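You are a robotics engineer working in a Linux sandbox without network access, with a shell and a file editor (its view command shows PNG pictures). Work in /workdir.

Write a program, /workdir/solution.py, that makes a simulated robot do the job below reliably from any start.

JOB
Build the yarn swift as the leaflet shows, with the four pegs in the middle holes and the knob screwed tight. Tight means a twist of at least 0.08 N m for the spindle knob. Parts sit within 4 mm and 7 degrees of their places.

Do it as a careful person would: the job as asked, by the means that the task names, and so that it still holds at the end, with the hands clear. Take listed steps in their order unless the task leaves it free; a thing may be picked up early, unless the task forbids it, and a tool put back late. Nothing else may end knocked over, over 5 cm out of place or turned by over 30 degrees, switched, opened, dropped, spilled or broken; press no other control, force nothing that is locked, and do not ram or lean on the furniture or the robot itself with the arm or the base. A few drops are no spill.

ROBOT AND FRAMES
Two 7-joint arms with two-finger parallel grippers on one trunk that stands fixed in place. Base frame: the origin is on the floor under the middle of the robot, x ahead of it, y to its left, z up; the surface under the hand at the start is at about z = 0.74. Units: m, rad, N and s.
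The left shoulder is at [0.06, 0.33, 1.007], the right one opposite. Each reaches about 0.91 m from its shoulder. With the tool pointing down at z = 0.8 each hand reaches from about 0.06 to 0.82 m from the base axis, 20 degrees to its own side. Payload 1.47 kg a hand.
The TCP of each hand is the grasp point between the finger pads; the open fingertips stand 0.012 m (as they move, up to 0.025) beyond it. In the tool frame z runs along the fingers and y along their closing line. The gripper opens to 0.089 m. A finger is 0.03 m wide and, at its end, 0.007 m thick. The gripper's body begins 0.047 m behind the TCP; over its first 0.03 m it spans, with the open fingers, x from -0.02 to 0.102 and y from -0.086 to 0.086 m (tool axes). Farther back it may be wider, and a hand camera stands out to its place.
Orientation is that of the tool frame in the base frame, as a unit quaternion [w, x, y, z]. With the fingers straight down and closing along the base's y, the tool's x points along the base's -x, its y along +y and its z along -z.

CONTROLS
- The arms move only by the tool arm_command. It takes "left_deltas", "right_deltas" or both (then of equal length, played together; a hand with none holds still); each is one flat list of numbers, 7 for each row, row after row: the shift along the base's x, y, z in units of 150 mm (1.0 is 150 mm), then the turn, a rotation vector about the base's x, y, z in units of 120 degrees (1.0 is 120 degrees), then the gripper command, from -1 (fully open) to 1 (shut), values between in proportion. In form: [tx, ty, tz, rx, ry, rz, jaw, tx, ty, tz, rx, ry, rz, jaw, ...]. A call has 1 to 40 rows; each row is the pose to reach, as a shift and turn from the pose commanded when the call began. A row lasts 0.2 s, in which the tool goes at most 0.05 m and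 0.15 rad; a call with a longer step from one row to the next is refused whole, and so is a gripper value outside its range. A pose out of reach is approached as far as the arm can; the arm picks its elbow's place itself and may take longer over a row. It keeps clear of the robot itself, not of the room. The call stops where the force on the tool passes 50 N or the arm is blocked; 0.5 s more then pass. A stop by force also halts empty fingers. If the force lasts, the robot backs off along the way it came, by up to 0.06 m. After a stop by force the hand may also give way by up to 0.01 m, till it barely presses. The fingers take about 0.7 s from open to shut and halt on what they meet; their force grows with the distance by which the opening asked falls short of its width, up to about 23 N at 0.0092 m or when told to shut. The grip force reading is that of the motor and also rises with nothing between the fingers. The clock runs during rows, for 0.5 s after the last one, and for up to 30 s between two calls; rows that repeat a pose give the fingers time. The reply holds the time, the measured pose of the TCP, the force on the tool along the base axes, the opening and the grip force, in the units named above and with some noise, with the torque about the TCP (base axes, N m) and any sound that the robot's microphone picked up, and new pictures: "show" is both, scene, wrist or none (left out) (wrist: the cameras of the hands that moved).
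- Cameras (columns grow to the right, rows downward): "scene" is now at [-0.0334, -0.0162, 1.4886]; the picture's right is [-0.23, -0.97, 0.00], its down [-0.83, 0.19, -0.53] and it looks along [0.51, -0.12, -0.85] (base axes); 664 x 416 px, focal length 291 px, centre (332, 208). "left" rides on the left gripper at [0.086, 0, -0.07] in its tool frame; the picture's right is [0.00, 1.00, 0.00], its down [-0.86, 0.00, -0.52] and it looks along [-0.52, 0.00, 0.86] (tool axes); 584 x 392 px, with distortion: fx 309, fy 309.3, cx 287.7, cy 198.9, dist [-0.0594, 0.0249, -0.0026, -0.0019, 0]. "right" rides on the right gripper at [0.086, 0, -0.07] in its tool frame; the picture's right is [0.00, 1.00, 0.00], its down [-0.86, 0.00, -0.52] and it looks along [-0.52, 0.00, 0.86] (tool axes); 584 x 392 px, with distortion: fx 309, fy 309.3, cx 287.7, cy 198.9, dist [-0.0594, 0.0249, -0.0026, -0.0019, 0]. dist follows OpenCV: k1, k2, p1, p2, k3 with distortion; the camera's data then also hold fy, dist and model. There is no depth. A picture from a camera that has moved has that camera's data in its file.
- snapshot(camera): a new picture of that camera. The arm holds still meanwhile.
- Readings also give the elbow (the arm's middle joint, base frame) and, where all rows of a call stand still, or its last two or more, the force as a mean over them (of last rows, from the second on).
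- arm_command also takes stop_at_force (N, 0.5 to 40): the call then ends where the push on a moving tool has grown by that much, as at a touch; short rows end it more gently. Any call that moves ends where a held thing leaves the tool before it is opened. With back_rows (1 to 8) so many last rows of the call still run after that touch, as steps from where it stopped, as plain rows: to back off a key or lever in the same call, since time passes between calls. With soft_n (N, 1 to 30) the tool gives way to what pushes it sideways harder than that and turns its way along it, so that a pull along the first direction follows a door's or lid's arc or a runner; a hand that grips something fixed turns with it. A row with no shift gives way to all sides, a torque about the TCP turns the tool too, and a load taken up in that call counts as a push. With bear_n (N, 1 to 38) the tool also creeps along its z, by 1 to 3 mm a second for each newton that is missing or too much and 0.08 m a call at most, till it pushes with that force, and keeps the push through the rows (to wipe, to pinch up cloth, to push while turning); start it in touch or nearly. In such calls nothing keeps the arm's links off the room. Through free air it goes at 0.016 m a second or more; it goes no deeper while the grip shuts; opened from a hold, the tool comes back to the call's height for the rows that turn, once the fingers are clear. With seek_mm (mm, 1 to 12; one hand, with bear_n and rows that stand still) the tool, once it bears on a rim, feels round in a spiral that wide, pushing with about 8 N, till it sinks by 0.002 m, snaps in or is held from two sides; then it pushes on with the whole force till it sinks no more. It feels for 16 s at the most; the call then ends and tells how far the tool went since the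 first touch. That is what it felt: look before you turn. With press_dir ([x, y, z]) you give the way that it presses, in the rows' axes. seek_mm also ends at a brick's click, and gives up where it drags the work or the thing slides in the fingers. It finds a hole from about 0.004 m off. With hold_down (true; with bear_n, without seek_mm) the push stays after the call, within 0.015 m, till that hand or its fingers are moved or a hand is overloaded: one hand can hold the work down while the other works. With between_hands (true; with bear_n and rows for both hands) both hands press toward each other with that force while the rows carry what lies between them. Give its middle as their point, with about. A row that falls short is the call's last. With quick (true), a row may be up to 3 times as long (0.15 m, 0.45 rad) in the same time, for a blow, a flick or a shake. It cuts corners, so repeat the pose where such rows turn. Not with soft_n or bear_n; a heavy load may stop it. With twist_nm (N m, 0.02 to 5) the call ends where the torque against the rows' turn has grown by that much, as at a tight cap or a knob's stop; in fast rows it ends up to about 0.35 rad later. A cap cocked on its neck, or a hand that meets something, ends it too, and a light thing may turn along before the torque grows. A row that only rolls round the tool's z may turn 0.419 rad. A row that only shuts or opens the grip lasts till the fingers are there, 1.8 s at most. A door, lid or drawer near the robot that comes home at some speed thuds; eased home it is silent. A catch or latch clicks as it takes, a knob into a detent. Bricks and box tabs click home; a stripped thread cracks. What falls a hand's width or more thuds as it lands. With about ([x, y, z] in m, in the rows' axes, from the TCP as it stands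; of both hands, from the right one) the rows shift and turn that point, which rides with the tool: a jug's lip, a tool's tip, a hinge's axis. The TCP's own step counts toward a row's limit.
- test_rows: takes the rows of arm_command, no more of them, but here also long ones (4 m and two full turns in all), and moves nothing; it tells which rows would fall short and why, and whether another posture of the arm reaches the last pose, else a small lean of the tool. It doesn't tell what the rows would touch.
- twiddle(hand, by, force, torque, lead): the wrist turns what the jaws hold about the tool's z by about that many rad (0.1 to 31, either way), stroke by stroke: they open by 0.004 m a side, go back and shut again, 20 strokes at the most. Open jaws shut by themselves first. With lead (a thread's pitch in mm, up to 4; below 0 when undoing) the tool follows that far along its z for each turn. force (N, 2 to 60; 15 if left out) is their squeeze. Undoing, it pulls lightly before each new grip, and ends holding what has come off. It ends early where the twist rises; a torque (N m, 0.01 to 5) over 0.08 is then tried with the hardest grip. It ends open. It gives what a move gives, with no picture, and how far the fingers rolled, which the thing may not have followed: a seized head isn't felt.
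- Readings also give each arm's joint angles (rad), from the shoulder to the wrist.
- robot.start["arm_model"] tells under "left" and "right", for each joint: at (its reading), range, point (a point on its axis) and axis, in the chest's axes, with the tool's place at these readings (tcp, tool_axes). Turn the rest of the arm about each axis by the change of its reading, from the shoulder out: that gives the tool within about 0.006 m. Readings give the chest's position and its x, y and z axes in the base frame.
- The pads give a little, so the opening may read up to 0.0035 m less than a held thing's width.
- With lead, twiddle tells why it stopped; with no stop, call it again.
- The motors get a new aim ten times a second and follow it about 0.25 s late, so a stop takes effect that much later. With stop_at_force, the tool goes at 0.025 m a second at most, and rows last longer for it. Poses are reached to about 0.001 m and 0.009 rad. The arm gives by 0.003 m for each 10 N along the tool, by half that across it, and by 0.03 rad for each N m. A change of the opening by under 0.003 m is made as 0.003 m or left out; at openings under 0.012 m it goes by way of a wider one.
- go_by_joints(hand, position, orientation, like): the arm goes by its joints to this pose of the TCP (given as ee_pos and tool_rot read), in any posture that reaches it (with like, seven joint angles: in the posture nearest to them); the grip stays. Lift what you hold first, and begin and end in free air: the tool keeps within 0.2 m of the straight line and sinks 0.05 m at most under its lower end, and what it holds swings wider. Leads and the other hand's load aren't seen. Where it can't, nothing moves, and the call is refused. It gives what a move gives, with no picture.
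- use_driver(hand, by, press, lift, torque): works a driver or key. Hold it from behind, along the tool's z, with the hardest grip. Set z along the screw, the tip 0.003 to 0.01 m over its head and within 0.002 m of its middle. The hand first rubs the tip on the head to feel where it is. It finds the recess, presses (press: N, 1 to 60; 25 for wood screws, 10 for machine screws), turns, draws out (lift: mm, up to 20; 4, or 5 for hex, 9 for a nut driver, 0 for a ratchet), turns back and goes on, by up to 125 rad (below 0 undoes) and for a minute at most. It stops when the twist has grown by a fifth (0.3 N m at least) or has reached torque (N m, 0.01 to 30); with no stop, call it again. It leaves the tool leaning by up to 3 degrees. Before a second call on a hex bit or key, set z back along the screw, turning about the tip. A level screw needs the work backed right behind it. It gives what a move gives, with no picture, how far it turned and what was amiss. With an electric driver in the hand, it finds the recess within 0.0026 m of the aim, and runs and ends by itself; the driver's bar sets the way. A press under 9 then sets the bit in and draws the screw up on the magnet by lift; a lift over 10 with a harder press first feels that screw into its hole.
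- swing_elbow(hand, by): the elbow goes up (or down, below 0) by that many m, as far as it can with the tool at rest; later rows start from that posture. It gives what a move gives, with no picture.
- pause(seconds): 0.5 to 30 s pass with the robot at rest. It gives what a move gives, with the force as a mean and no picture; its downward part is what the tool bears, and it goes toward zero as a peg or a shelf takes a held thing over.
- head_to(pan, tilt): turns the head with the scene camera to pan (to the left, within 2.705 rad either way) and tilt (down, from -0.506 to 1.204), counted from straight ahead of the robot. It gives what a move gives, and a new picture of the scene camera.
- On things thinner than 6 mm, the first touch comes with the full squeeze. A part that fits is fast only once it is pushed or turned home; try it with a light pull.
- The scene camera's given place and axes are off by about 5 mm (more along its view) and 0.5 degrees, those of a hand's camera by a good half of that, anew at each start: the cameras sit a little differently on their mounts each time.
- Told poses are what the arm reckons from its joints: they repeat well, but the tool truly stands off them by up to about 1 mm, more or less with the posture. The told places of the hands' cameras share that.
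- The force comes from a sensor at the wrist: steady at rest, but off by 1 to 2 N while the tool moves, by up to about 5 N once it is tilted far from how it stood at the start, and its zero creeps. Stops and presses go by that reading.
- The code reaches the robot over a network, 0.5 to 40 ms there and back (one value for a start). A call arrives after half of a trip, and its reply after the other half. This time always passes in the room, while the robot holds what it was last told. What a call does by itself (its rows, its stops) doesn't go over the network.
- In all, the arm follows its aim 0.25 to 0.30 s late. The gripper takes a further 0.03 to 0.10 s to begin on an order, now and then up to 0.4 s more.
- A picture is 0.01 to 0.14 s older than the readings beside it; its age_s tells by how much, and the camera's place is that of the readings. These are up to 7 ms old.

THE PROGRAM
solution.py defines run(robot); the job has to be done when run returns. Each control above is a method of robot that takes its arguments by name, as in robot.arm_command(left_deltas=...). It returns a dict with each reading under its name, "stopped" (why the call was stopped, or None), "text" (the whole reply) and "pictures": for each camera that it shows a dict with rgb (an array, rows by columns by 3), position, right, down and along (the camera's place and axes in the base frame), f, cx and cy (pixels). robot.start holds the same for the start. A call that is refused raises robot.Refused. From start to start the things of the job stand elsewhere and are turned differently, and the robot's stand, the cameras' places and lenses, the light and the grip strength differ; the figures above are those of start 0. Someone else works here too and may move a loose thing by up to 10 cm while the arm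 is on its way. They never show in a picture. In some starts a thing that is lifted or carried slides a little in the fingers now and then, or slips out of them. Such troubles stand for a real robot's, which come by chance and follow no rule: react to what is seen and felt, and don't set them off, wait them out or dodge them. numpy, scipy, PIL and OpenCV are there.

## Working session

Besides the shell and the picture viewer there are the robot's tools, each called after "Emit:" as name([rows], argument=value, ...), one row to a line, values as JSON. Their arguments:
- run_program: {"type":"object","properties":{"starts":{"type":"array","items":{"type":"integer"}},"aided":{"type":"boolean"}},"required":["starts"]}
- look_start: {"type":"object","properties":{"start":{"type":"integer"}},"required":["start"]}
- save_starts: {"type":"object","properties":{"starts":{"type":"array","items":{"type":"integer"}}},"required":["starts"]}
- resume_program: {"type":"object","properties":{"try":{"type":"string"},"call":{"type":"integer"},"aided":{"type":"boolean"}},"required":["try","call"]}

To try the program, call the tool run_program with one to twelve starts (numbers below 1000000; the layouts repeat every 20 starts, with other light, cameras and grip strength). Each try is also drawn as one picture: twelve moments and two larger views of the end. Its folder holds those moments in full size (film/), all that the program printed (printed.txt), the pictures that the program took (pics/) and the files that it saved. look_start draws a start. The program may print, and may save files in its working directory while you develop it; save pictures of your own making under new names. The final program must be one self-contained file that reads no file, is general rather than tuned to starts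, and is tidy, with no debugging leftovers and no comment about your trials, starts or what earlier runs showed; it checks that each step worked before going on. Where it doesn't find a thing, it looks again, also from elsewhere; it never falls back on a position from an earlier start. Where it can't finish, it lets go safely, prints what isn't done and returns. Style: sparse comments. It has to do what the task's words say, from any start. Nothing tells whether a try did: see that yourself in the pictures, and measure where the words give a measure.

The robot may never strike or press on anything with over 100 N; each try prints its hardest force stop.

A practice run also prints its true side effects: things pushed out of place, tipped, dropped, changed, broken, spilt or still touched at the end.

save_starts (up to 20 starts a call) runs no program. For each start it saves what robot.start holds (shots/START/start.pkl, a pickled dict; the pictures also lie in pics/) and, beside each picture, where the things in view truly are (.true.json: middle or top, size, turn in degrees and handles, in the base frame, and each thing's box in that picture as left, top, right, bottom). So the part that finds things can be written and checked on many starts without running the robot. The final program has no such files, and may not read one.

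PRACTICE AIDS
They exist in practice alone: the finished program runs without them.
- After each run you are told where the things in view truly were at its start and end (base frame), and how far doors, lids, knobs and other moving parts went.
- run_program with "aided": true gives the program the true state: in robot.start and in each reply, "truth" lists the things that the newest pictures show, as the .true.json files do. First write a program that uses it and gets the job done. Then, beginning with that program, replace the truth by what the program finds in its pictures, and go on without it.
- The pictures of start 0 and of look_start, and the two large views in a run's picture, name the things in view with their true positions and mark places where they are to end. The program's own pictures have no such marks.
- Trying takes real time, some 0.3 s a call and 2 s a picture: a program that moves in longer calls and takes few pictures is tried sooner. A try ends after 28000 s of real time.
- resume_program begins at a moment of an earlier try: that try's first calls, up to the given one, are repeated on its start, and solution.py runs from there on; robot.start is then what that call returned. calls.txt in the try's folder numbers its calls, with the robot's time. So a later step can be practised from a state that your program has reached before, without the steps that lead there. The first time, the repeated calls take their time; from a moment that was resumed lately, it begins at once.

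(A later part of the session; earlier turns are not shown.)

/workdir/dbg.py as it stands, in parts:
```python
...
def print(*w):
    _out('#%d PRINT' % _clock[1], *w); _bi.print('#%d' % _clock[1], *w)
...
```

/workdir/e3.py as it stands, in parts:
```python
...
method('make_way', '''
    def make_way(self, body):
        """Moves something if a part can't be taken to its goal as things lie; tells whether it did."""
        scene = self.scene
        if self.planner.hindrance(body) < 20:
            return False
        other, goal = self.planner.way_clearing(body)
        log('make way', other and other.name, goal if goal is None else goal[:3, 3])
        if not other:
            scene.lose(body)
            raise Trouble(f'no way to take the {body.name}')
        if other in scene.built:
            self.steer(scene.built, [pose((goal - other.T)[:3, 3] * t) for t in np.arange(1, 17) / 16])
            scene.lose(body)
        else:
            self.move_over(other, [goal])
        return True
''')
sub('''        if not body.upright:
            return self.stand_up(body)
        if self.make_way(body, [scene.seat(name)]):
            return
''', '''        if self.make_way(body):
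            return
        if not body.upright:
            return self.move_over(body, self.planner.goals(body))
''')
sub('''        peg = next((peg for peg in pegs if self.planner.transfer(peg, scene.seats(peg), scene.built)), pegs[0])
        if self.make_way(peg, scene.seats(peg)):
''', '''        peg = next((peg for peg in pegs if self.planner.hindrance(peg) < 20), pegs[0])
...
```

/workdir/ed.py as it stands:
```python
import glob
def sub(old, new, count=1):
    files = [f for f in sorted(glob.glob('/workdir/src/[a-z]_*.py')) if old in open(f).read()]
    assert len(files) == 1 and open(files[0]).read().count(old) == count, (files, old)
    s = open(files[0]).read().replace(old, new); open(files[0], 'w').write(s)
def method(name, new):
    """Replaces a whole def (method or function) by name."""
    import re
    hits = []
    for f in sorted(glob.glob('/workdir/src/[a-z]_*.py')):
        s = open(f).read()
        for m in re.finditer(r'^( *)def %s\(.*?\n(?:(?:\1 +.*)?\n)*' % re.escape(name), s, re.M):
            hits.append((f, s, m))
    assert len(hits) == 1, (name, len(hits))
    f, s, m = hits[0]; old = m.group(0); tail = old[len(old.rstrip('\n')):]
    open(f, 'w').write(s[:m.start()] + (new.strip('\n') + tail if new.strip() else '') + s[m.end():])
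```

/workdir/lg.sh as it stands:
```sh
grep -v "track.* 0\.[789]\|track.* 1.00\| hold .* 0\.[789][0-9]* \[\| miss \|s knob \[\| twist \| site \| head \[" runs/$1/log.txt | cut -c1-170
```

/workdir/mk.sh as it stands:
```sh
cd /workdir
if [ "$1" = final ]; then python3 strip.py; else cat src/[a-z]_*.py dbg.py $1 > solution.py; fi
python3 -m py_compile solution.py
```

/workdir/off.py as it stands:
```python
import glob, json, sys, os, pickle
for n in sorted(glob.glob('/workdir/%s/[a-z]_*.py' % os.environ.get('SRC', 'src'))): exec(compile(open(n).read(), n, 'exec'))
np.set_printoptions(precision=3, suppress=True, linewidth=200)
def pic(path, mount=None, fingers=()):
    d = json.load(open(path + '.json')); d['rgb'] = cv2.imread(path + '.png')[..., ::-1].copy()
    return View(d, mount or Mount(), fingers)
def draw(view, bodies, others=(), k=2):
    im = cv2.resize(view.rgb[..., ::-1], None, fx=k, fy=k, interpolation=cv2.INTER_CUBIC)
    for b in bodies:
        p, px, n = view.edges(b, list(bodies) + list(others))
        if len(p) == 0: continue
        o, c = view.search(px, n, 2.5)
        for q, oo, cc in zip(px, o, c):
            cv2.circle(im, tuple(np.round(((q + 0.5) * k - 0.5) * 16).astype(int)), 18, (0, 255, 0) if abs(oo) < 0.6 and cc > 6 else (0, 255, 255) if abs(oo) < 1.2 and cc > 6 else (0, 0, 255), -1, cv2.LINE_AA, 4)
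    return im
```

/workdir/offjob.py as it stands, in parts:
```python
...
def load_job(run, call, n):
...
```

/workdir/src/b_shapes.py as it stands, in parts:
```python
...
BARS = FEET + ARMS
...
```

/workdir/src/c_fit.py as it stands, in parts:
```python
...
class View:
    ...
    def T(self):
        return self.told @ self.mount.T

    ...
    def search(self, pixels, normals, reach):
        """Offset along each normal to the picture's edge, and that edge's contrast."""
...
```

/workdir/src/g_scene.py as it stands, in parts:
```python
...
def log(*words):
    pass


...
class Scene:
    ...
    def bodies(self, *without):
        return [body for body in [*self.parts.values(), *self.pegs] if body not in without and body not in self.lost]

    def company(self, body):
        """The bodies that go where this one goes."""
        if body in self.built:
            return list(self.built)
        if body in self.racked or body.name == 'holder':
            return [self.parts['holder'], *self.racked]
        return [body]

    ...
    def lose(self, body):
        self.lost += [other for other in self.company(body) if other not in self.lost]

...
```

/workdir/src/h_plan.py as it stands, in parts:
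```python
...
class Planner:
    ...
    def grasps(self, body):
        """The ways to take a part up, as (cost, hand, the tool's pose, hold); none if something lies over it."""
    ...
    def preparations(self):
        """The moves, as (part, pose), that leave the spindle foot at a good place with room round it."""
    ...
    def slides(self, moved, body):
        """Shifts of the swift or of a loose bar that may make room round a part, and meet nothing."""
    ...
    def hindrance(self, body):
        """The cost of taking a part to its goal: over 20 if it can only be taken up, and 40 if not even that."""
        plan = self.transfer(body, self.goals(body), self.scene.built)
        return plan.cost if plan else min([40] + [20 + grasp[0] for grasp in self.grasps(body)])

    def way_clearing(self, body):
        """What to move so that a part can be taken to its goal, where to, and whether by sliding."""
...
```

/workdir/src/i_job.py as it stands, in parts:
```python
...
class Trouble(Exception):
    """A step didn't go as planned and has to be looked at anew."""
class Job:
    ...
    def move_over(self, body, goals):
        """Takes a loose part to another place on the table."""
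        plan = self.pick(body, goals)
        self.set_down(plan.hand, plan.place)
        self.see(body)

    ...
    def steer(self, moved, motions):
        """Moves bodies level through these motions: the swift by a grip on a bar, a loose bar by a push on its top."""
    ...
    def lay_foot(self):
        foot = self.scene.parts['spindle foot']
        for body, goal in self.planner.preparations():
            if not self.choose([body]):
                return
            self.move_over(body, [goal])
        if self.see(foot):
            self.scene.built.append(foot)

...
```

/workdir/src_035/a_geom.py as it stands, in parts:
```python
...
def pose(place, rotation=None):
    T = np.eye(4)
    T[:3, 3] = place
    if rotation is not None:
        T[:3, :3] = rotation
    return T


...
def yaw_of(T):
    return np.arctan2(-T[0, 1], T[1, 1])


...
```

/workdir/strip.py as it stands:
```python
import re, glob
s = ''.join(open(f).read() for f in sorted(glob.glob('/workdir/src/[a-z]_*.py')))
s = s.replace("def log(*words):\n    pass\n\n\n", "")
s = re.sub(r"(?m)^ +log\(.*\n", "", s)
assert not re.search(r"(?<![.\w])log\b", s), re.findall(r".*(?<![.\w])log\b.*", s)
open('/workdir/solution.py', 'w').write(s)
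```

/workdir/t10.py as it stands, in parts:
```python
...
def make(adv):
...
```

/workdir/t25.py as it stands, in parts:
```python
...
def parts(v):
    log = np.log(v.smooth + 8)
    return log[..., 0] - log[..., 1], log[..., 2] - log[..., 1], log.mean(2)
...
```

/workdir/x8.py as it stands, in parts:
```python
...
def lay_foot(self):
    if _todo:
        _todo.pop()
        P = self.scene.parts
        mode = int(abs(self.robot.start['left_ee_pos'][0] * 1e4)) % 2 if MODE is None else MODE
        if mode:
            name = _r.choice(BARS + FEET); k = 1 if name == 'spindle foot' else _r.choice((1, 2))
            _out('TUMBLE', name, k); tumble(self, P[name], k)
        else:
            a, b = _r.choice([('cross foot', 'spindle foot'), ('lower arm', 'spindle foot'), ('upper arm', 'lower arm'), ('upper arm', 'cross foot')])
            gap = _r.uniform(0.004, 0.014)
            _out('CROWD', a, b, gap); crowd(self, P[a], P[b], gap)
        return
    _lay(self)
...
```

```bash
cd /workdir; for s in 2 6 10 11 12 14 15 16; do echo "== $s"; grep -h "TUMBLE\|CROWD\|make way\|PRINT\|step turn\|Traceback\|!!" runs/038_start$s/log.txt | cut -c1-150 | head -12; done; cat > t36.py <<'EOF'
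from offjob import *
import off, re
run = '038_start10'
txt = open('runs/%s/log.txt' % run).read()
c = int(re.search(r'#(\d+) \d+s step put the cross', txt).group(1)); job = load_job(run, c, 10); sc, pl = job.scene, job.planner
for b in sc.bodies(): print(b.name, b.T[:3, 3], np.degrees(yaw_of(b.T)).round())
b = sc.parts['cross foot']
print(pl.hindrance(b), [len(list(pl.slides([o], b))) for o in sc.bodies() if o.name in BARS])
EOF
python3 t36.py; grep " site " runs/038_start10/log.txt | head -40 | cut -c1-120
```

```text
== 2
CROWD upper arm lower arm 0.0061291613196600755
CROWDED gap 6.465889059524693 -1.0543649407809406
#163 276s make way upper arm [0.46 0.18 0.74]
#223 PRINT The yarn swift is built.
== 6
CROWD lower arm spindle foot 0.008598889886884887
CROWDED gap 8.212569828354221 -1.4350730153720237
#58 116s make way spindle foot [ 0.51 -0.08  0.74]
#187 PRINT The yarn swift is built.
== 10
CROWD lower arm spindle foot 0.005062034900874583
CROWDED gap 4.9774696581718905 1.4063479922431625
#57 121s make way None None
#57 PRINT put the cross foot on: no way to take the cross foot
#63 136s make way None None
#63 PRINT put the cross foot on: no way to take the cross foot
#70 158s make way None None
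#70 PRINT put the cross foot on: no way to take the cross foot
#76 175s make way None None
#76 PRINT put the cross foot on: no way to take the cross foot
#82 193s make way None None
#82 PRINT put the cross foot on: no way to take the cross foot
== 11
CROWD upper arm lower arm 0.004169315426595989
CROWDED gap 5.079198797109219 0.5628846393655291
#144 249s make way upper arm [0.48 0.26 0.74]
   !! 196 arm_command ['stopped in row 10 (left hand): the held thing left the tool; the commanded pose is now the measured one']
#196 PRINT put the upper arm on: the upper arm slipped out of the fingers
#204 370s step turn the upper arm over
#261 PRINT The yarn swift is built.
== 12
CROWD cross foot spindle foot 0.009661063628484099
CROWDED gap 9.342090477378196 -0.10034727763396863
#55 94s make way spindle foot [ 0.59 -0.1   0.74]
#187 PRINT The yarn swift is built.
== 14
CROWD upper arm lower arm 0.007019841600010822
   !! 30 arm_command ['stopped in row 6 (left hand): the held thing left the tool; the commanded pose is now the measured one']
#30 PRINT lay the spindle foot: the upper arm slipped out of the fingers
#134 PRINT The yarn swift is built.
== 15
CROWD upper arm cross foot 0.005953999964929002
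#31 PRINT lay the spindle foot: no crowding possible
#139 PRINT The yarn swift is built.
== 16
CROWD upper arm cross foot 0.007006880551212173
#20 PRINT lay the spindle foot: no crowding possible
   !! 129 arm_command ['stopped in row 7 (left hand): the held thing left the tool; the commanded pose is now the measured one']
#129 PRINT put the upper arm on: the upper arm slipped out of the fingers
#171 PRINT The yarn swift is built.
spindle foot [0.473 0.013 0.74 ] 108.0
ring [0.362 0.054 0.74 ] -0.0
lower arm [0.5   0.054 0.741] -71.0
upper arm [0.56  0.299 0.739] 10.0
knob [ 0.39  -0.218  0.74 ] 0.0
holder [ 0.526 -0.258  0.74 ] 28.0
peg [ 0.515 -0.296  0.747] 28.0
peg [ 0.489 -0.246  0.747] 28.0
peg [ 0.564 -0.27   0.747] 28.0
peg [ 0.538 -0.22   0.747] 28.0
20.205108621624817 [8, 10, 0]
#55 102s site [470. -10.] 10.0 ['lower arm'] 1 2.007 inf
#55 102s site [480. -40.] 170.0 ['lower arm'] 1 2.105 inf
#55 102s site [450. -30.] -0.0 ['lower arm'] 1 2.116 inf
#55 102s site [490. -10.] 30.0 ['lower arm'] 1 2.165 inf
#55 102s site [470.  20.] 30.0 ['lower arm'] 1 2.232 inf
#55 102s site [460.   0.] -0.0 ['ring', 'lower arm'] 2 2.805 inf
#55 102s site [460.   0.] 20.0 ['ring', 'lower arm'] 2 2.805 inf
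#55 102s site [460.   0.] 150.0 ['ring', 'lower arm'] 2 2.805 inf
#55 102s site [470. -10.] 10.0 ['lower arm', 'knob'] 2 2.807 inf
#55 102s site [450.  10.] 40.0 ['ring', 'lower arm'] 2 2.807 inf
#55 102s site [440.  20.] 130.0 ['ring', 'lower arm'] 2 2.81 inf
#55 102s site [450. -30.] -0.0 ['lower arm', 'knob'] 2 2.815 inf
#55 102s site [480. -40.] 170.0 ['lower arm', 'knob'] 2 2.818 inf
#55 102s site [490. -10.] 30.0 ['lower arm', 'knob'] 2 2.965 inf
#55 102s site [472.94  12.66] 107.864 ['cross foot', 'lower arm'] 1 3.005 inf
#55 102s site [470.  20.] 30.0 ['lower arm', 'knob'] 2 3.032 inf
#55 102s site [470. -10.] 10.0 ['cross foot', 'lower arm'] 2 3.307 inf
#55 102s site [470. -10.] 10.0 ['lower arm', 'upper arm'] 2 3.307 inf
#55 102s site [460. -10.] 100.0 ['cross foot', 'lower arm'] 2 3.308 inf
#55 102s site [480. -30.] 90.0 ['cross foot', 'lower arm'] 2 3.329 inf
#55 102s site [480. -40.] 170.0 ['cross foot', 'lower arm'] 2 3.405 inf
#55 102s site [480. -40.] 170.0 ['lower arm', 'upper arm'] 2 3.405 inf
#55 102s site [450. -30.] -0.0 ['lower arm', 'upper arm'] 2 3.416 inf
#55 102s site [490. -10.] 30.0 ['lower arm', 'upper arm'] 2 3.465 inf
#55 102s site [470.  20.] 30.0 ['lower arm', 'upper arm'] 2 3.532 inf
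#55 102s site [472.94  12.66] 107.864 ['cross foot', 'ring', 'lower arm'] 2 3.563 inf
#55 102s site [460.   0.] -0.0 ['ring', 'lower arm', 'knob'] 3 3.605 inf
#55 102s site [460.   0.] 20.0 ['ring', 'lower arm', 'knob'] 3 3.605 inf
#55 102s site [460.   0.] 150.0 ['ring', 'lower arm', 'knob'] 3 3.605 inf
#55 102s site [450.  10.] 40.0 ['ring', 'lower arm', 'knob'] 3 3.607 inf
```

View /workdir/runs/038_start10/film.png

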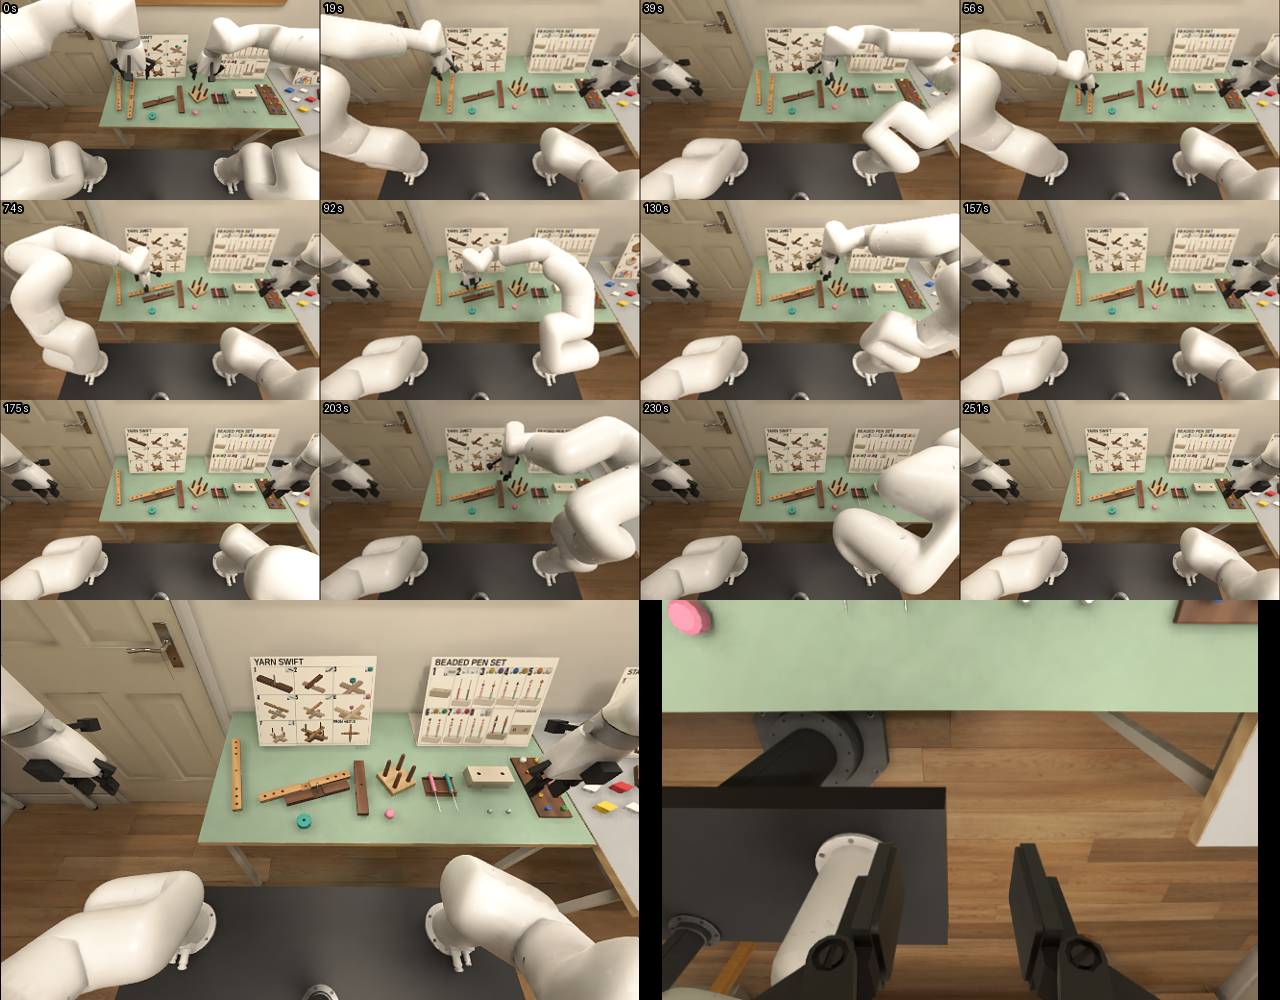

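```bash
cd /workdir && python3 - <<'EOF'
from ed import *
method('choose', '''
    def make_way(self, body):
        """Moves something that keeps a part from being taken to its goal; False if no move helps."""
        other, goal, sliding = self.planner.way_clearing(body)
        log('make way', body.name, other and other.name, goal if goal is None else goal[:3, 3], sliding)
        if sliding:
            self.steer(self.scene.company(other), [pose((goal - other.T)[:3, 3] * t) for t in np.arange(1, 17) / 16])
            self.scene.lose(body)
        elif other:
            self.move_over(other, [goal])
        return bool(other)

    def free_bar(self):
        """Makes room round a loose bar that can't be gripped; False if there was none to make."""
        bars = [body for body in self.scene.bodies(*self.scene.built) if body.name in BARS]
        return any(self.make_way(bar) for bar in bars if not self.planner.grasps(bar))

    def choose(self, bodies):
        """The first of the parts that can be taken to its goal; None if something was moved to make way for one."""
        for body in bodies:
            if self.planner.hindrance(body) < 20:
                return body
            if self.make_way(body):
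                return None
        if not self.free_bar():
            self.scene.lose(bodies[0])
            raise Trouble(f'no way to take the {bodies[0].name}')
''')
sub("""        for body, goal in self.planner.preparations():
            if not self.choose([body]):
                return
            self.move_over(body, [goal])
""", """        if self.free_bar():
            return
        for body, goal in self.planner.preparations():
            self.move_over(body, [goal])
""")
EOF
cat > t36.py <<'EOF'
from offjob import *
import off, re, time
off.log = lambda *w: None
for d in sorted(glob.glob('runs/03[134]_start*')):
    run = os.path.basename(d); n = int(run.split('start')[1]) % 20
    txt = open(d + '/log.txt').read()
    c = int(re.search(r'#(\d+) \d+s step lay', txt).group(1)); job = load_job(run, c, n)
    g = [job.planner.grasps(job.scene.parts[b]) for b in BARS]
    if min(len(x) for x in g) < 6: print(run, [len(x) for x in g], [round(x[0][0], 2) for x in g if x])
run = '038_start10'
txt = open('runs/%s/log.txt' % run).read()
for pat in ('lay the', 'put the cross'):
    c = int(re.findall(r'#(\d+) \d+s step ' + pat, txt)[pat == 'lay the']); job = load_job(run, c, 10); sc, pl = job.scene, job.planner
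    for b in sc.bodies(*sc.built):
        if b.name in BARS and not pl.grasps(b):
            t = time.time(); o, T, s = pl.way_clearing(b); print(pat, b.name, '->', o and o.name, o and (T - o.T)[:3, 3], s, time.time() - t)
EOF
python3 t36.py
```

```text
031_start107 [18, 23, 5, 6] [np.float64(0.0), np.float64(0.01), np.float64(0.03), np.float64(0.0)]
033_start118 [16, 0, 14, 6] [np.float64(0.01), np.float64(0.01), np.float64(0.0)]
033_start126 [24, 5, 24, 14] [np.float64(0.02), np.float64(0.0), np.float64(0.01), np.float64(0.01)]
034_start127 [18, 23, 5, 6] [np.float64(0.0), np.float64(0.01), np.float64(0.02), np.float64(0.0)]
lay the spindle foot -> spindle foot [-0.022 -0.013 -0.   ] True 4.086521148681641
lay the lower arm -> spindle foot [-0.043  0.025 -0.   ] True 7.9965128898620605
put the cross lower arm -> lower arm [ 0.05 -0.    0.  ] True 5.599889039993286
```

```bash
cd /workdir && sh lg.sh 033_start118 | sed -n '/step lay/,/put the ring/p' | head -30; cat > t37.py <<'EOF'
from offjob import *
import off, re, time
off.log = lambda *w: None
run = '033_start118'; txt = open('runs/%s/log.txt' % run).read()
c = int(re.search(r'#(\d+) \d+s step lay', txt).group(1)); job = load_job(run, c, 18); sc, pl = job.scene, job.planner
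for b in sc.bodies(): print(b.name, b.T[:3, 3], np.degrees(yaw_of(b.T)).round())
b = sc.parts['cross foot']
t = time.time(); o, T, s = pl.way_clearing(b); print(b.name, '->', o and o.name, o and (T - o.T)[:3, 3], s, time.time() - t)
print([(b.name, T[:3, 3]) for b, T in pl.preparations()])
EOF
python3 t37.py
```

```text
#21 57s step lay the spindle foot
#21 57s plan spindle foot 0.025 left [ 0.57 -0.06  0.77] 2.809 0.001
#42 101s step put the cross foot on
#42 101s make way None None
#42 PRINT put the cross foot on: no way to take the cross foot
#42 101s step let go
#42 101s step find the cross foot
   [34] track knob 0.08 [ 470.3 -346.1  740.1] -0.0
   [36] track holder+4 0.07 [ 670.  -272.9  740. ] 82.8
#45 111s sought 1 1.702 [ 639.54 -189.37  737.61] [ 0.01 -0.    1.  ]
#47 115s sought 2 1.712 [ 640.64 -188.87  740.02] [-0. -0.  1.]
#47 115s step map the free space
#49 121s step put the cross foot on
#49 121s plan cross foot 0.753 right [ 0.6  -0.19  0.77] 3.139 0.0
#66 145s lowered 44.634 [-0.7 -0.9  0.6] True
#68 159s lowered 0.334 [0.4 0.  0.8] True
#72 165s seated cross foot [0.51 0.04 0.27] 0.155 -0.005
#72 165s step put the ring on
spindle foot [ 0.609 -0.076  0.74 ] 161.0
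cross foot [ 0.64  -0.189  0.741] -1.0
ring [ 0.469 -0.255  0.741] 0.0
lower arm [0.582 0.119 0.74 ] 172.0
upper arm [0.592 0.258 0.739] 167.0
knob [ 0.478 -0.353  0.74 ] -0.0
holder [ 0.67  -0.268  0.74 ] 78.0
peg [ 0.692 -0.301  0.747] 78.0
peg [ 0.637 -0.289  0.747] 78.0
peg [ 0.703 -0.246  0.747] 78.0
peg [ 0.648 -0.234  0.747] 78.0
cross foot -> cross foot [-0.05 -0.   -0.  ] True 7.600544452667236
[('spindle foot', array([ 0.52, -0.02,  0.74]))]
```

```bash
cd /workdir && sed "s/a, b = _r.choice(.*/a, b = 'lower arm', 'spindle foot'/; s/gap = _r.uniform(0.004, 0.014)/gap = _r.uniform(0.002, 0.006)/" x8.py > x9.py && sh mk.sh x9.py
```

```text
(no output)
```

Emit:
run_program(starts=[10,18,19])

```text
start 10: the program ran to its end; ended at 377 s after 212 calls; force stops 0; side effects: none; picture: runs/039_start10/film.png
truly, at the start (base frame, m): 
truly, at the end (base frame, m): 
#212 The yarn swift is built.

start 18: the program ran to its end; ended at 350 s after 190 calls; force stops 0; side effects: none; picture: runs/039_start18/film.png
truly, at the start (base frame, m): spindle foot middle [0.609, -0.076, 0.772], turned -19.0 degrees; cross foot middle [0.641, -0.189, 0.749], turned 0.0 degrees; spacer ring middle [0.469, -0.255, 0.75], turned 89.0 degrees; swift arm middle [0.581, 0.119, 0.748], turned -8.0 degrees; swift arm middle [0.592, 0.257, 0.748], turned -13.0 degrees; yarn peg middle [0.659, -0.257, 0.792], turned -101.0 degrees; yarn peg middle [0.648, -0.312, 0.792], turned -101.0 degrees; yarn peg middle [0.714, -0.269, 0.792], turned -101.0 degrees; yarn peg middle [0.702, -0.324, 0.792], turned -101.0 degrees; spindle knob middle [0.48, -0.374, 0.751], turned 96.0 degrees; end knob middle [0.504, -0.655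, 0.747], turned -90.0 degrees; end knob middle [0.504, -0.595, 0.747], turned -90.0 degrees
truly, at the end (base frame, m): spindle foot middle [0.513, -0.13, 0.772], turned 30.0 degrees; cross foot middle [0.513, -0.13, 0.749], turned -60.0 degrees; spacer ring middle [0.513, -0.13, 0.768], turned 22.0 degrees; swift arm middle [0.513, -0.13, 0.786], turned 30.0 degrees; swift arm middle [0.513, -0.13, 0.786], turned -59.0 degrees; yarn peg middle [0.659, -0.257, 0.792], turned -101.0 degrees; yarn peg middle [0.648, -0.312, 0.792], turned -101.0 degrees; yarn peg middle [0.714, -0.269, 0.792], turned -101.0 degrees; yarn peg middle [0.702, -0.324, 0.792], turned -101.0 degrees; spindle knob middle [0.48, -0.374, 0.751], turned 96.0 degrees; end knob middle [0.504, -0.655, 0.747], turned -90.0 degrees; pen blank middle [0.573, -0.483, 0.762], turned -90.0 degrees; pen blank middle [0.573, -0.427, 0.762], turned -90.0 degrees; pen rest middle [0.604, -0.455, 0.75], turned -90.0 degrees
#190 The yarn swift is built.

start 19: the program ran to its end; ended at 376 s after 209 calls; force stops 0; side effects: none; picture: runs/039_start19/film.png
truly, at the start (base frame, m): 
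truly, at the end (base frame, m): spindle foot middle [0.521, -0.06, 0.772], turned 139.0 degrees; cross foot middle [0.521, -0.06, 0.749], turned 50.0 degrees; spacer ring middle [0.52, -0.06, 0.768], turned 67.0 degrees; swift arm middle [0.521, -0.06, 0.786], turned -41.0 degrees; swift arm middle [0.521, -0.061, 0.786], turned 50.0 degrees; yarn peg middle [0.686, -0.277, 0.792], turned -90.0 degrees; yarn peg middle [0.686, -0.333, 0.792], turned -90.0 degrees; yarn peg middle [0.742, -0.277, 0.792], turned -90.0 degrees; yarn peg middle [0.742, -0.333, 0.792], turned -90.0 degrees; spindle knob middle [0.67, -0.396, 0.751], turned 89.0 degrees; pen blank middle [0.573, -0.477, 0.762], turned -90.0 degrees; pen blank middle [0.573, -0.533, 0.762], turned -90.0 degrees; pen rest middle [0.604, -0.505, 0.75], turned -90.0 degrees
#209 The yarn swift is built.
```

```bash
cd /workdir && for s in 10 18 19; do echo "== $s"; grep -h "CROWD\|make way\|PRINT" runs/039_start$s/log.txt | cut -c1-150 | head -12; done; rm -rf src_040; cp -r src src_040; sh mk.sh
```

```text
== 10
CROWD lower arm spindle foot 0.0024657129624086893
CROWDED gap 3.6371974477837634 -0.005899114752725691
#55 104s make way spindle foot spindle foot [0.43 0.04 0.74] True
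#212 PRINT The yarn swift is built.
== 18
CROWD lower arm spindle foot 0.004960771996787794
CROWDED gap 6.011111610173925 0.5090391187432716
#59 114s make way spindle foot spindle foot [ 0.57 -0.1   0.74] True
#190 PRINT The yarn swift is built.
== 19
CROWD lower arm spindle foot 0.005845638702909745
CROWDED gap 5.126596268396538 -1.063207079774794
#55 102s make way spindle foot spindle foot [ 0.59 -0.06  0.74] True
#209 PRINT The yarn swift is built.
```

Emit:
run_program(starts=[136,137,138,139,140,141,142,143,144,145,146,147])

```text
start 136: the program ran to its end; ended at 660 s after 383 calls; force stops 0; side effects: none; picture: runs/040_start136/film.png
truly, at the start (base frame, m): 
truly, at the end (base frame, m): spindle foot middle [0.42, 0.038, 0.772], turned -28.0 degrees; cross foot middle [0.42, 0.038, 0.749], turned 63.0 degrees; spacer ring middle [0.42, 0.038, 0.768], turned -142.0 degrees; swift arm middle [0.42, 0.038, 0.786], turned -28.0 degrees; swift arm middle [0.42, 0.038, 0.786], turned -117.0 degrees; yarn peg middle [0.517, -0.013, 0.824], turned -88.0 degrees; yarn peg middle [0.47, 0.136, 0.824], turned -43.0 degrees; yarn peg middle [0.369, -0.06, 0.824], turned -73.0 degrees; yarn peg middle [0.323, 0.089, 0.824], turned -27.0 degrees; spindle knob middle [0.42, 0.038, 0.806], turned -109.0 degrees; end knob middle [0.354, -0.545, 0.747], turned -90.0 degrees; pen blank middle [0.423, -0.433, 0.762], turned -90.0 degrees; end knob middle [0.354, -0.605, 0.747], turned -90.0 degrees; pen blank middle [0.423, -0.377, 0.762], turned -90.0 degrees; pen rest middle [0.454, -0.405, 0.75], turned -90.0 degrees; pen block middle [0.484, -0.575, 0.759], turned -90.0 degrees
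#77 put the ring on: the ring slipped out of the fingers
#383 The yarn swift is built.

start 137: the program ran to its end; ended at 647 s after 376 calls; force stops 0; side effects: none; picture: runs/040_start137/film.png
truly, at the start (base frame, m): 
truly, at the end (base frame, m): spindle foot middle [0.541, -0.076, 0.772], turned 35.0 degrees; cross foot middle [0.541, -0.076, 0.749], turned -53.0 degrees; spacer ring middle [0.541, -0.076, 0.768], turned 74.0 degrees; swift arm middle [0.541, -0.076, 0.786], turned 36.0 degrees; swift arm middle [0.542, -0.076, 0.786], turned -54.0 degrees; yarn peg middle [0.452, -0.141, 0.824], turned -149.0 degrees; yarn peg middle [0.606, -0.165, 0.824], turned -69.0 degrees; yarn peg middle [0.631, -0.012, 0.824], turned -115.0 degrees; yarn peg middle [0.477, 0.013, 0.824], turned 65.0 degrees; spindle knob middle [0.541, -0.076, 0.806], turned -173.0 degrees; pen blank middle [0.573, -0.527, 0.762], turned -90.0 degrees; pen blank middle [0.573, -0.583, 0.762], turned -90.0 degrees; pen rest middle [0.604, -0.555, 0.75], turned -90.0 degrees
#298 set a peg: the peg slipped out of the fingers
#376 The yarn swift is built.

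start 138: the program ran to its end; ended at 613 s after 365 calls; force stops 0; side effects: none; picture: runs/040_start138/film.png
truly, at the start (base frame, m): spindle foot middle [0.609, -0.076, 0.772], turned -19.0 degrees; cross foot middle [0.641, -0.189, 0.749], turned 0.0 degrees; spacer ring middle [0.469, -0.255, 0.75], turned 89.0 degrees; swift arm middle [0.581, 0.119, 0.748], turned -8.0 degrees; swift arm middle [0.592, 0.257, 0.748], turned -13.0 degrees; yarn peg middle [0.659, -0.257, 0.792], turned -101.0 degrees; yarn peg middle [0.648, -0.312, 0.792], turned -101.0 degrees; yarn peg middle [0.714, -0.269, 0.792], turned -101.0 degrees; yarn peg middle [0.702, -0.324, 0.792], turned -101.0 degrees; spindle knob middle [0.48, -0.374, 0.751], turned 96.0 degrees; pen blank middle [0.573, -0.427, 0.762], turned -90.0 degrees; peg holder middle [0.681, -0.29, 0.751], turned -101.0 degrees; pen rest middle [0.604, -0.455, 0.75], turned -90.0 degrees; pen blank middle [0.573, -0.483, 0.762], turned -90.0 degrees
truly, at the end (base frame, m): spindle foot middle [0.552, -0.062, 0.772], turned 38.0 degrees; cross foot middle [0.552, -0.062, 0.749], turned -52.0 degrees; spacer ring middle [0.552, -0.063, 0.768], turned 91.0 degrees; swift arm middle [0.552, -0.062, 0.786], turned 39.0 degrees; swift arm middle [0.552, -0.062, 0.786], turned -52.0 degrees; yarn peg middle [0.466, -0.131, 0.824], turned -86.0 degrees; yarn peg middle [0.484, 0.024, 0.824], turned -52.0 degrees; yarn peg middle [0.638, 0.007, 0.824], turned -81.0 degrees; yarn peg middle [0.621, -0.148, 0.824], turned -67.0 degrees; spindle knob middle [0.552, -0.062, 0.806], turned 124.0 degrees; pen blank middle [0.573, -0.483, 0.762], turned -90.0 degrees; pen blank middle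 [0.573, -0.427, 0.762], turned -90.0 degrees; pen rest middle [0.604, -0.455, 0.75], turned -90.0 degrees
#365 The yarn swift is built.

start 139: the program ran to its end; ended at 670 s after 373 calls; force stops 0; side effects: none; picture: runs/040_start139/film.png
truly, at the start (base frame, m): 
truly, at the end (base frame, m): spindle foot middle [0.546, -0.054, 0.772], turned 64.0 degrees; cross foot middle [0.546, -0.054, 0.749], turned -25.0 degrees; spacer ring middle [0.546, -0.054, 0.768], turned 11.0 degrees; swift arm middle [0.546, -0.054, 0.786], turned 64.0 degrees; swift arm middle [0.546, -0.054, 0.786], turned -26.0 degrees; yarn peg middle [0.498, -0.153, 0.824], turned -129.0 degrees; yarn peg middle [0.645, -0.102, 0.824], turned -64.0 degrees; yarn peg middle [0.594, 0.045, 0.824], turned -40.0 degrees; yarn peg middle [0.447, -0.007, 0.824], turned -55.0 degrees; spindle knob middle [0.546, -0.054, 0.806], turned -129.0 degrees; pen blank middle [0.573, -0.477, 0.762], turned -90.0 degrees; pen blank middle [0.573, -0.533, 0.762], turned -90.0 degrees; pen rest middle [0.604, -0.505, 0.75], turned -90.0 degrees
#296 set a peg: the peg slipped out of the fingers
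#373 The yarn swift is built.

start 140: the program ran to its end; ended at 689 s after 407 calls; force stops 0; side effects: none; picture: runs/040_start140/film.png
truly, at the start (base frame, m): spindle foot middle [0.343, -0.015, 0.772], turned -15.0 degrees; cross foot middle [0.438, -0.274, 0.749], turned 23.0 degrees; spacer ring middle [0.284, -0.358, 0.75], turned -82.0 degrees; swift arm middle [0.4, 0.077, 0.748], turned 3.0 degrees; swift arm middle [0.407, 0.173, 0.748], turned 3.0 degrees; yarn peg middle [0.467, -0.385, 0.792], turned -81.0 degrees; yarn peg middle [0.476, -0.441, 0.792], turned -81.0 degrees; yarn peg middle [0.523, -0.377, 0.792], turned -81.0 degrees; yarn peg middle [0.532, -0.432, 0.792], turned -81.0 degrees; spindle knob middle [0.353, -0.403, 0.751], turned 127.0 degrees; pen blank middle [0.373, -0.527, 0.762], turned -90.0 degrees; peg holder middle [0.499, -0.409, 0.751], turned -81.0 degrees; pen blank middle [0.373, -0.583, 0.762], turned -90.0 degrees; pen rest middle [0.404, -0.555, 0.75], turned -90.0 degrees; leaflet middle [0.686, -0.146, 0.873], turned -88.0 degrees; pen block middle [0.434, -0.725, 0.759], turned -90.0 degrees
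truly, at the end (base frame, m): spindle foot middle [0.4, -0.055, 0.772], turned -54.0 degrees; cross foot middle [0.4, -0.055, 0.749], turned 37.0 degrees; spacer ring middle [0.4, -0.055, 0.768], turned -59.0 degrees; swift arm middle [0.399, -0.055, 0.786], turned -53.0 degrees; swift arm middle [0.399, -0.055, 0.786], turned 38.0 degrees; yarn peg middle [0.334, 0.033, 0.824], turned -38.0 degrees; yarn peg middle [0.486, 0.012, 0.824], turned -23.0 degrees; yarn peg middle [0.313, -0.122, 0.824], turned -52.0 degrees; yarn peg middle [0.465, -0.143, 0.824], turned -53.0 degrees; spindle knob middle [0.4, -0.055, 0.806], turned 167.0 degrees; pen blank middle [0.373, -0.527, 0.762], turned -90.0 degrees; pen blank middle [0.373, -0.583, 0.762], turned -90.0 degrees; pen rest middle [0.404, -0.555, 0.75], turned -90.0 degrees; peg holder middle [0.499, -0.409, 0.751], turned -81.0 degrees; end knob middle [0.304, -0.695, 0.747], turned -90.0 degrees; pen block middle [0.434, -0.725, 0.759], turned -90.0 degrees
#407 The yarn swift is built.

start 141: the program ran to its end; ended at 607 s after 357 calls; force stops 0; side effects: none; picture: runs/040_start141/film.png
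truly, at the start (base frame, m): 
truly, at the end (base frame, m): spindle foot middle [0.528, 0.001, 0.772], turned 162.0 degrees; cross foot middle [0.528, 0.001, 0.749], turned 73.0 degrees; spacer ring middle [0.528, 0.001, 0.768], turned 105.0 degrees; swift arm middle [0.527, 0.001, 0.786], turned -18.0 degrees; swift arm middle [0.527, 0.001, 0.786], turned -107.0 degrees; yarn peg middle [0.494, -0.104, 0.824], turned -62.0 degrees; yarn peg middle [0.423, 0.034, 0.824], turned -62.0 degrees; yarn peg middle [0.632, -0.032, 0.824], turned -62.0 degrees; yarn peg middle [0.56, 0.106, 0.824], turned -47.0 degrees; spindle knob middle [0.528, 0.001, 0.806], turned -51.0 degrees; pen blank middle [0.523, -0.383, 0.762], turned -90.0 degrees; pen block middle [0.584, -0.525, 0.759], turned -90.0 degrees; pen blank middle [0.523, -0.327, 0.762], turned -90.0 degrees; pen rest middle [0.554, -0.355, 0.75], turned -90.0 degrees
#357 The yarn swift is built.

start 142: the program ran to its end; ended at 638 s after 383 calls; force stops 0; side effects: none; picture: runs/040_start142/film.png
truly, at the start (base frame, m): spindle foot middle [0.592, 0.219, 0.772], turned 144.0 degrees; cross foot middle [0.496, -0.085, 0.749], turned -6.0 degrees; spacer ring middle [0.545, -0.171, 0.75], turned 118.0 degrees; swift arm middle [0.409, 0.148, 0.748], turned 102.0 degrees; swift arm middle [0.565, 0.365, 0.748], turned -4.0 degrees; yarn peg middle [0.644, -0.118, 0.792], turned -91.0 degrees; yarn peg middle [0.643, -0.174, 0.792], turned -91.0 degrees; yarn peg middle [0.7, -0.119, 0.792], turned -91.0 degrees; yarn peg middle [0.699, -0.175, 0.792], turned -91.0 degrees; spindle knob middle [0.424, -0.214, 0.751], turned 85.0 degrees; end knob middle [0.454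, -0.555, 0.747], turned -90.0 degrees; end knob middle [0.454, -0.495, 0.747], turned -90.0 degrees; pen block middle [0.584, -0.525, 0.759], turned -90.0 degrees; tall diamond tile middle [0.469, -0.87, 0.75], turned -96.0 degrees; leaflet middle [0.846, 0.064, 0.873], turned -90.0 degrees; low diamond tile middle [0.549, -0.87, 0.746], turned -84.0 degrees
truly, at the end (base frame, m): spindle foot middle [0.513, -0.009, 0.772], turned 170.0 degrees; cross foot middle [0.513, -0.009, 0.749], turned 81.0 degrees; spacer ring middle [0.513, -0.009, 0.768], turned 128.0 degrees; swift arm middle [0.512, -0.009, 0.786], turned -9.0 degrees; swift arm middle [0.512, -0.009, 0.786], turned -99.0 degrees; yarn peg middle [0.529, 0.099, 0.824], turned -70.0 degrees; yarn peg middle [0.495, -0.118, 0.824], turned -93.0 degrees; yarn peg middle [0.621, -0.026, 0.824], turned -84.0 degrees; yarn peg middle [0.404, 0.009, 0.824], turned -62.0 degrees; spindle knob middle [0.513, -0.009, 0.806], turned 124.0 degrees; pen blank middle [0.523, -0.383, 0.762], turned -90.0 degrees; pen block middle [0.584, -0.525, 0.759], turned -90.0 degrees; pen blank middle [0.523, -0.327, 0.762], turned -90.0 degrees; pen rest middle [0.554, -0.355, 0.75], turned -90.0 degrees
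#383 The yarn swift is built.

start 143: the program ran to its end; ended at 638 s after 377 calls; force stops 0; side effects: none; picture: runs/040_start143/film.png
truly, at the start (base frame, m): 
truly, at the end (base frame, m): spindle foot middle [0.445, -0.034, 0.772], turned -153.0 degrees; cross foot middle [0.445, -0.034, 0.749], turned -62.0 degrees; spacer ring middle [0.445, -0.034, 0.768], turned 165.0 degrees; swift arm middle [0.444, -0.034, 0.786], turned 27.0 degrees; swift arm middle [0.444, -0.034, 0.786], turned -63.0 degrees; yarn peg middle [0.346, -0.083, 0.824], turned -48.0 degrees; yarn peg middle [0.495, -0.132, 0.824], turned -48.0 degrees; yarn peg middle [0.543, 0.016, 0.824], turned -48.0 degrees; yarn peg middle [0.394, 0.064, 0.824], turned -18.0 degrees; spindle knob middle [0.445, -0.034, 0.806], turned -132.0 degrees; pen blank middle [0.423, -0.483, 0.762], turned -90.0 degrees; end knob middle [0.354, -0.595, 0.747], turned -90.0 degrees; pen blank middle [0.423, -0.427, 0.762], turned -90.0 degrees; pen rest middle [0.454, -0.455, 0.75], turned -90.0 degrees; end knob middle [0.354, -0.655, 0.747], turned -90.0 degrees; pen block middle [0.484, -0.625, 0.759], turned -90.0 degrees
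#377 The yarn swift is built.

start 144: the program ran to its end; ended at 631 s after 373 calls; force stops 0; side effects: none; picture: runs/040_start144/film.png
truly, at the start (base frame, m): 
truly, at the end (base frame, m): spindle foot middle [0.406, 0.07, 0.772], turned -160.0 degrees; cross foot middle [0.406, 0.07, 0.749], turned -69.0 degrees; spacer ring middle [0.407, 0.069, 0.768], turned 57.0 degrees; swift arm middle [0.406, 0.069, 0.786], turned 20.0 degrees; swift arm middle [0.406, 0.069, 0.786], turned -70.0 degrees; yarn peg middle [0.443, -0.034, 0.824], turned -55.0 degrees; yarn peg middle [0.302, 0.032, 0.824], turned -10.0 degrees; yarn peg middle [0.509, 0.107, 0.824], turned -40.0 degrees; yarn peg middle [0.368, 0.173, 0.824], turned 5.0 degrees; spindle knob middle [0.406, 0.07, 0.806], turned -53.0 degrees; pen blank middle [0.423, -0.477, 0.762], turned -90.0 degrees; pen blank middle [0.423, -0.533, 0.762], turned -90.0 degrees; pen rest middle [0.454, -0.505, 0.75], turned -90.0 degrees; end knob middle [0.354, -0.645, 0.747], turned -90.0 degrees; peg holder middle [0.483, -0.359, 0.751], turned -69.0 degrees; end knob middle [0.354, -0.705, 0.747], turned -90.0 degrees
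#373 The yarn swift is built.

start 145: the program ran to its end; ended at 621 s after 369 calls; force stops 0; side effects: none; picture: runs/040_start145/film.png
truly, at the start (base frame, m): spindle foot middle [0.432, 0.005, 0.772], turned 162.0 degrees; cross foot middle [0.432, -0.136, 0.749], turned -5.0 degrees; spacer ring middle [0.475, -0.295, 0.75], turned -103.0 degrees; swift arm middle [0.49, 0.139, 0.748], turned 6.0 degrees; swift arm middle [0.501, 0.27, 0.748], turned 7.0 degrees; yarn peg middle [0.56, -0.285, 0.792], turned -79.0 degrees; yarn peg middle [0.571, -0.34, 0.792], turned -79.0 degrees; yarn peg middle [0.615, -0.274, 0.792], turned -79.0 degrees; yarn peg middle [0.626, -0.329, 0.792], turned -79.0 degrees; spindle knob middle [0.342, -0.377, 0.751], turned 57.0 degrees; pen blank middle [0.473, -0.427, 0.762], turned -90.0 degrees; pen blank middle [0.473, -0.483, 0.762], turned -90.0 degrees; pen rest middle [0.504, -0.455, 0.75], turned -90.0 degrees; peg holder middle [0.593, -0.307, 0.751], turned -79.0 degrees; end knob middle [0.404, -0.595, 0.747], turned -90.0 degrees; pen block middle [0.534, -0.625, 0.759], turned -90.0 degrees
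truly, at the end (base frame, m): spindle foot middle [0.442, -0.009, 0.772], turned 145.0 degrees; cross foot middle [0.442, -0.009, 0.749], turned 56.0 degrees; spacer ring middle [0.442, -0.01, 0.768], turned -110.0 degrees; swift arm middle [0.442, -0.01, 0.786], turned -35.0 degrees; swift arm middle [0.442, -0.01, 0.786], turned 54.0 degrees; yarn peg middle [0.352, 0.054, 0.824], turned -35.0 degrees; yarn peg middle [0.506, 0.08, 0.824], turned -29.0 degrees; yarn peg middle [0.378, -0.099, 0.824], turned -29.0 degrees; yarn peg middle [0.531, -0.074, 0.824], turned -50.0 degrees; spindle knob middle [0.442, -0.009, 0.806], turned 38.0 degrees; end knob middle [0.404, -0.595, 0.747], turned -90.0 degrees; pen blank middle [0.473, -0.483, 0.762], turned -90.0 degrees; pen blank middle [0.473, -0.427, 0.762], turned -90.0 degrees; end knob middle [0.404, -0.655, 0.747], turned -90.0 degrees; pen rest middle [0.504, -0.455, 0.75], turned -90.0 degrees; pen block middle [0.534, -0.625, 0.759], turned -90.0 degrees
#369 The yarn swift is built.

start 146: the program ran to its end; ended at 631 s after 372 calls; force stops 0; side effects: none; picture: runs/040_start146/film.png
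truly, at the start (base frame, m): spindle foot middle [0.495, -0.059, 0.772], turned -179.0 degrees; cross foot middle [0.593, -0.264, 0.749], turned 11.0 degrees; spacer ring middle [0.414, -0.138, 0.75], turned 85.0 degrees; swift arm middle [0.554, 0.063, 0.748], turned -2.0 degrees; swift arm middle [0.545, 0.149, 0.748], turned -10.0 degrees; yarn peg middle [0.616, -0.35, 0.792], turned -91.0 degrees; yarn peg middle [0.615, -0.406, 0.792], turned -91.0 degrees; yarn peg middle [0.672, -0.35, 0.792], turned -91.0 degrees; yarn peg middle [0.671, -0.406, 0.792], turned -91.0 degrees; spindle knob middle [0.424, -0.294, 0.751], turned -60.0 degrees; pen blank middle [0.523, -0.527, 0.762], turned -90.0 degrees; peg holder middle [0.643, -0.378, 0.751], turned -91.0 degrees; pen rest middle [0.554, -0.555, 0.75], turned -90.0 degrees; pen blank middle [0.523, -0.583, 0.762], turned -90.0 degrees; end knob middle [0.454, -0.695, 0.747], turned -90.0 degrees; pen block middle [0.584, -0.725, 0.759], turned -90.0 degrees
truly, at the end (base frame, m): spindle foot middle [0.529, -0.08, 0.772], turned 147.0 degrees; cross foot middle [0.529, -0.08, 0.749], turned 58.0 degrees; spacer ring middle [0.529, -0.08, 0.768], turned 127.0 degrees; swift arm middle [0.529, -0.081, 0.786], turned -33.0 degrees; swift arm middle [0.529, -0.08, 0.786], turned -123.0 degrees; yarn peg middle [0.469, -0.172, 0.824], turned -63.0 degrees; yarn peg middle [0.437, -0.02, 0.824], turned -68.0 degrees; yarn peg middle [0.621, -0.141, 0.824], turned -100.0 degrees; yarn peg middle [0.59, 0.011, 0.824], turned -64.0 degrees; spindle knob middle [0.529, -0.08, 0.806], turned -116.0 degrees; pen blank middle [0.523, -0.527, 0.762], turned -90.0 degrees; pen blank middle [0.523, -0.583, 0.762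], turned -90.0 degrees; pen rest middle [0.554, -0.555, 0.75], turned -90.0 degrees
#372 The yarn swift is built.

start 147: the program ran to its end; ended at 661 s after 378 calls; force stops 0; side effects: none; picture: runs/040_start147/film.png
truly, at the start (base frame, m): 
truly, at the end (base frame, m): spindle foot middle [0.419, 0.08, 0.772], turned 51.0 degrees; cross foot middle [0.419, 0.08, 0.749], turned -38.0 degrees; spacer ring middle [0.419, 0.08, 0.768], turned 74.0 degrees; swift arm middle [0.419, 0.079, 0.786], turned -129.0 degrees; swift arm middle [0.419, 0.079, 0.786], turned -39.0 degrees; yarn peg middle [0.35, -0.006, 0.824], turned -55.0 degrees; yarn peg middle [0.505, 0.01, 0.824], turned -54.0 degrees; yarn peg middle [0.488, 0.165, 0.824], turned -54.0 degrees; yarn peg middle [0.334, 0.149, 0.824], turned -24.0 degrees; spindle knob middle [0.419, 0.08, 0.806], turned -127.0 degrees; end knob middle [0.354, -0.545, 0.747], turned -90.0 degrees; pen blank middle [0.423, -0.433, 0.762], turned -90.0 degrees; end knob middle [0.354, -0.605, 0.747], turned -90.0 degrees; pen blank middle [0.423, -0.377, 0.762], turned -90.0 degrees; pen rest middle [0.454, -0.405, 0.75], turned -90.0 degrees; pen block middle [0.484, -0.575, 0.759], turned -90.0 degrees
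#378 The yarn swift is built.
```

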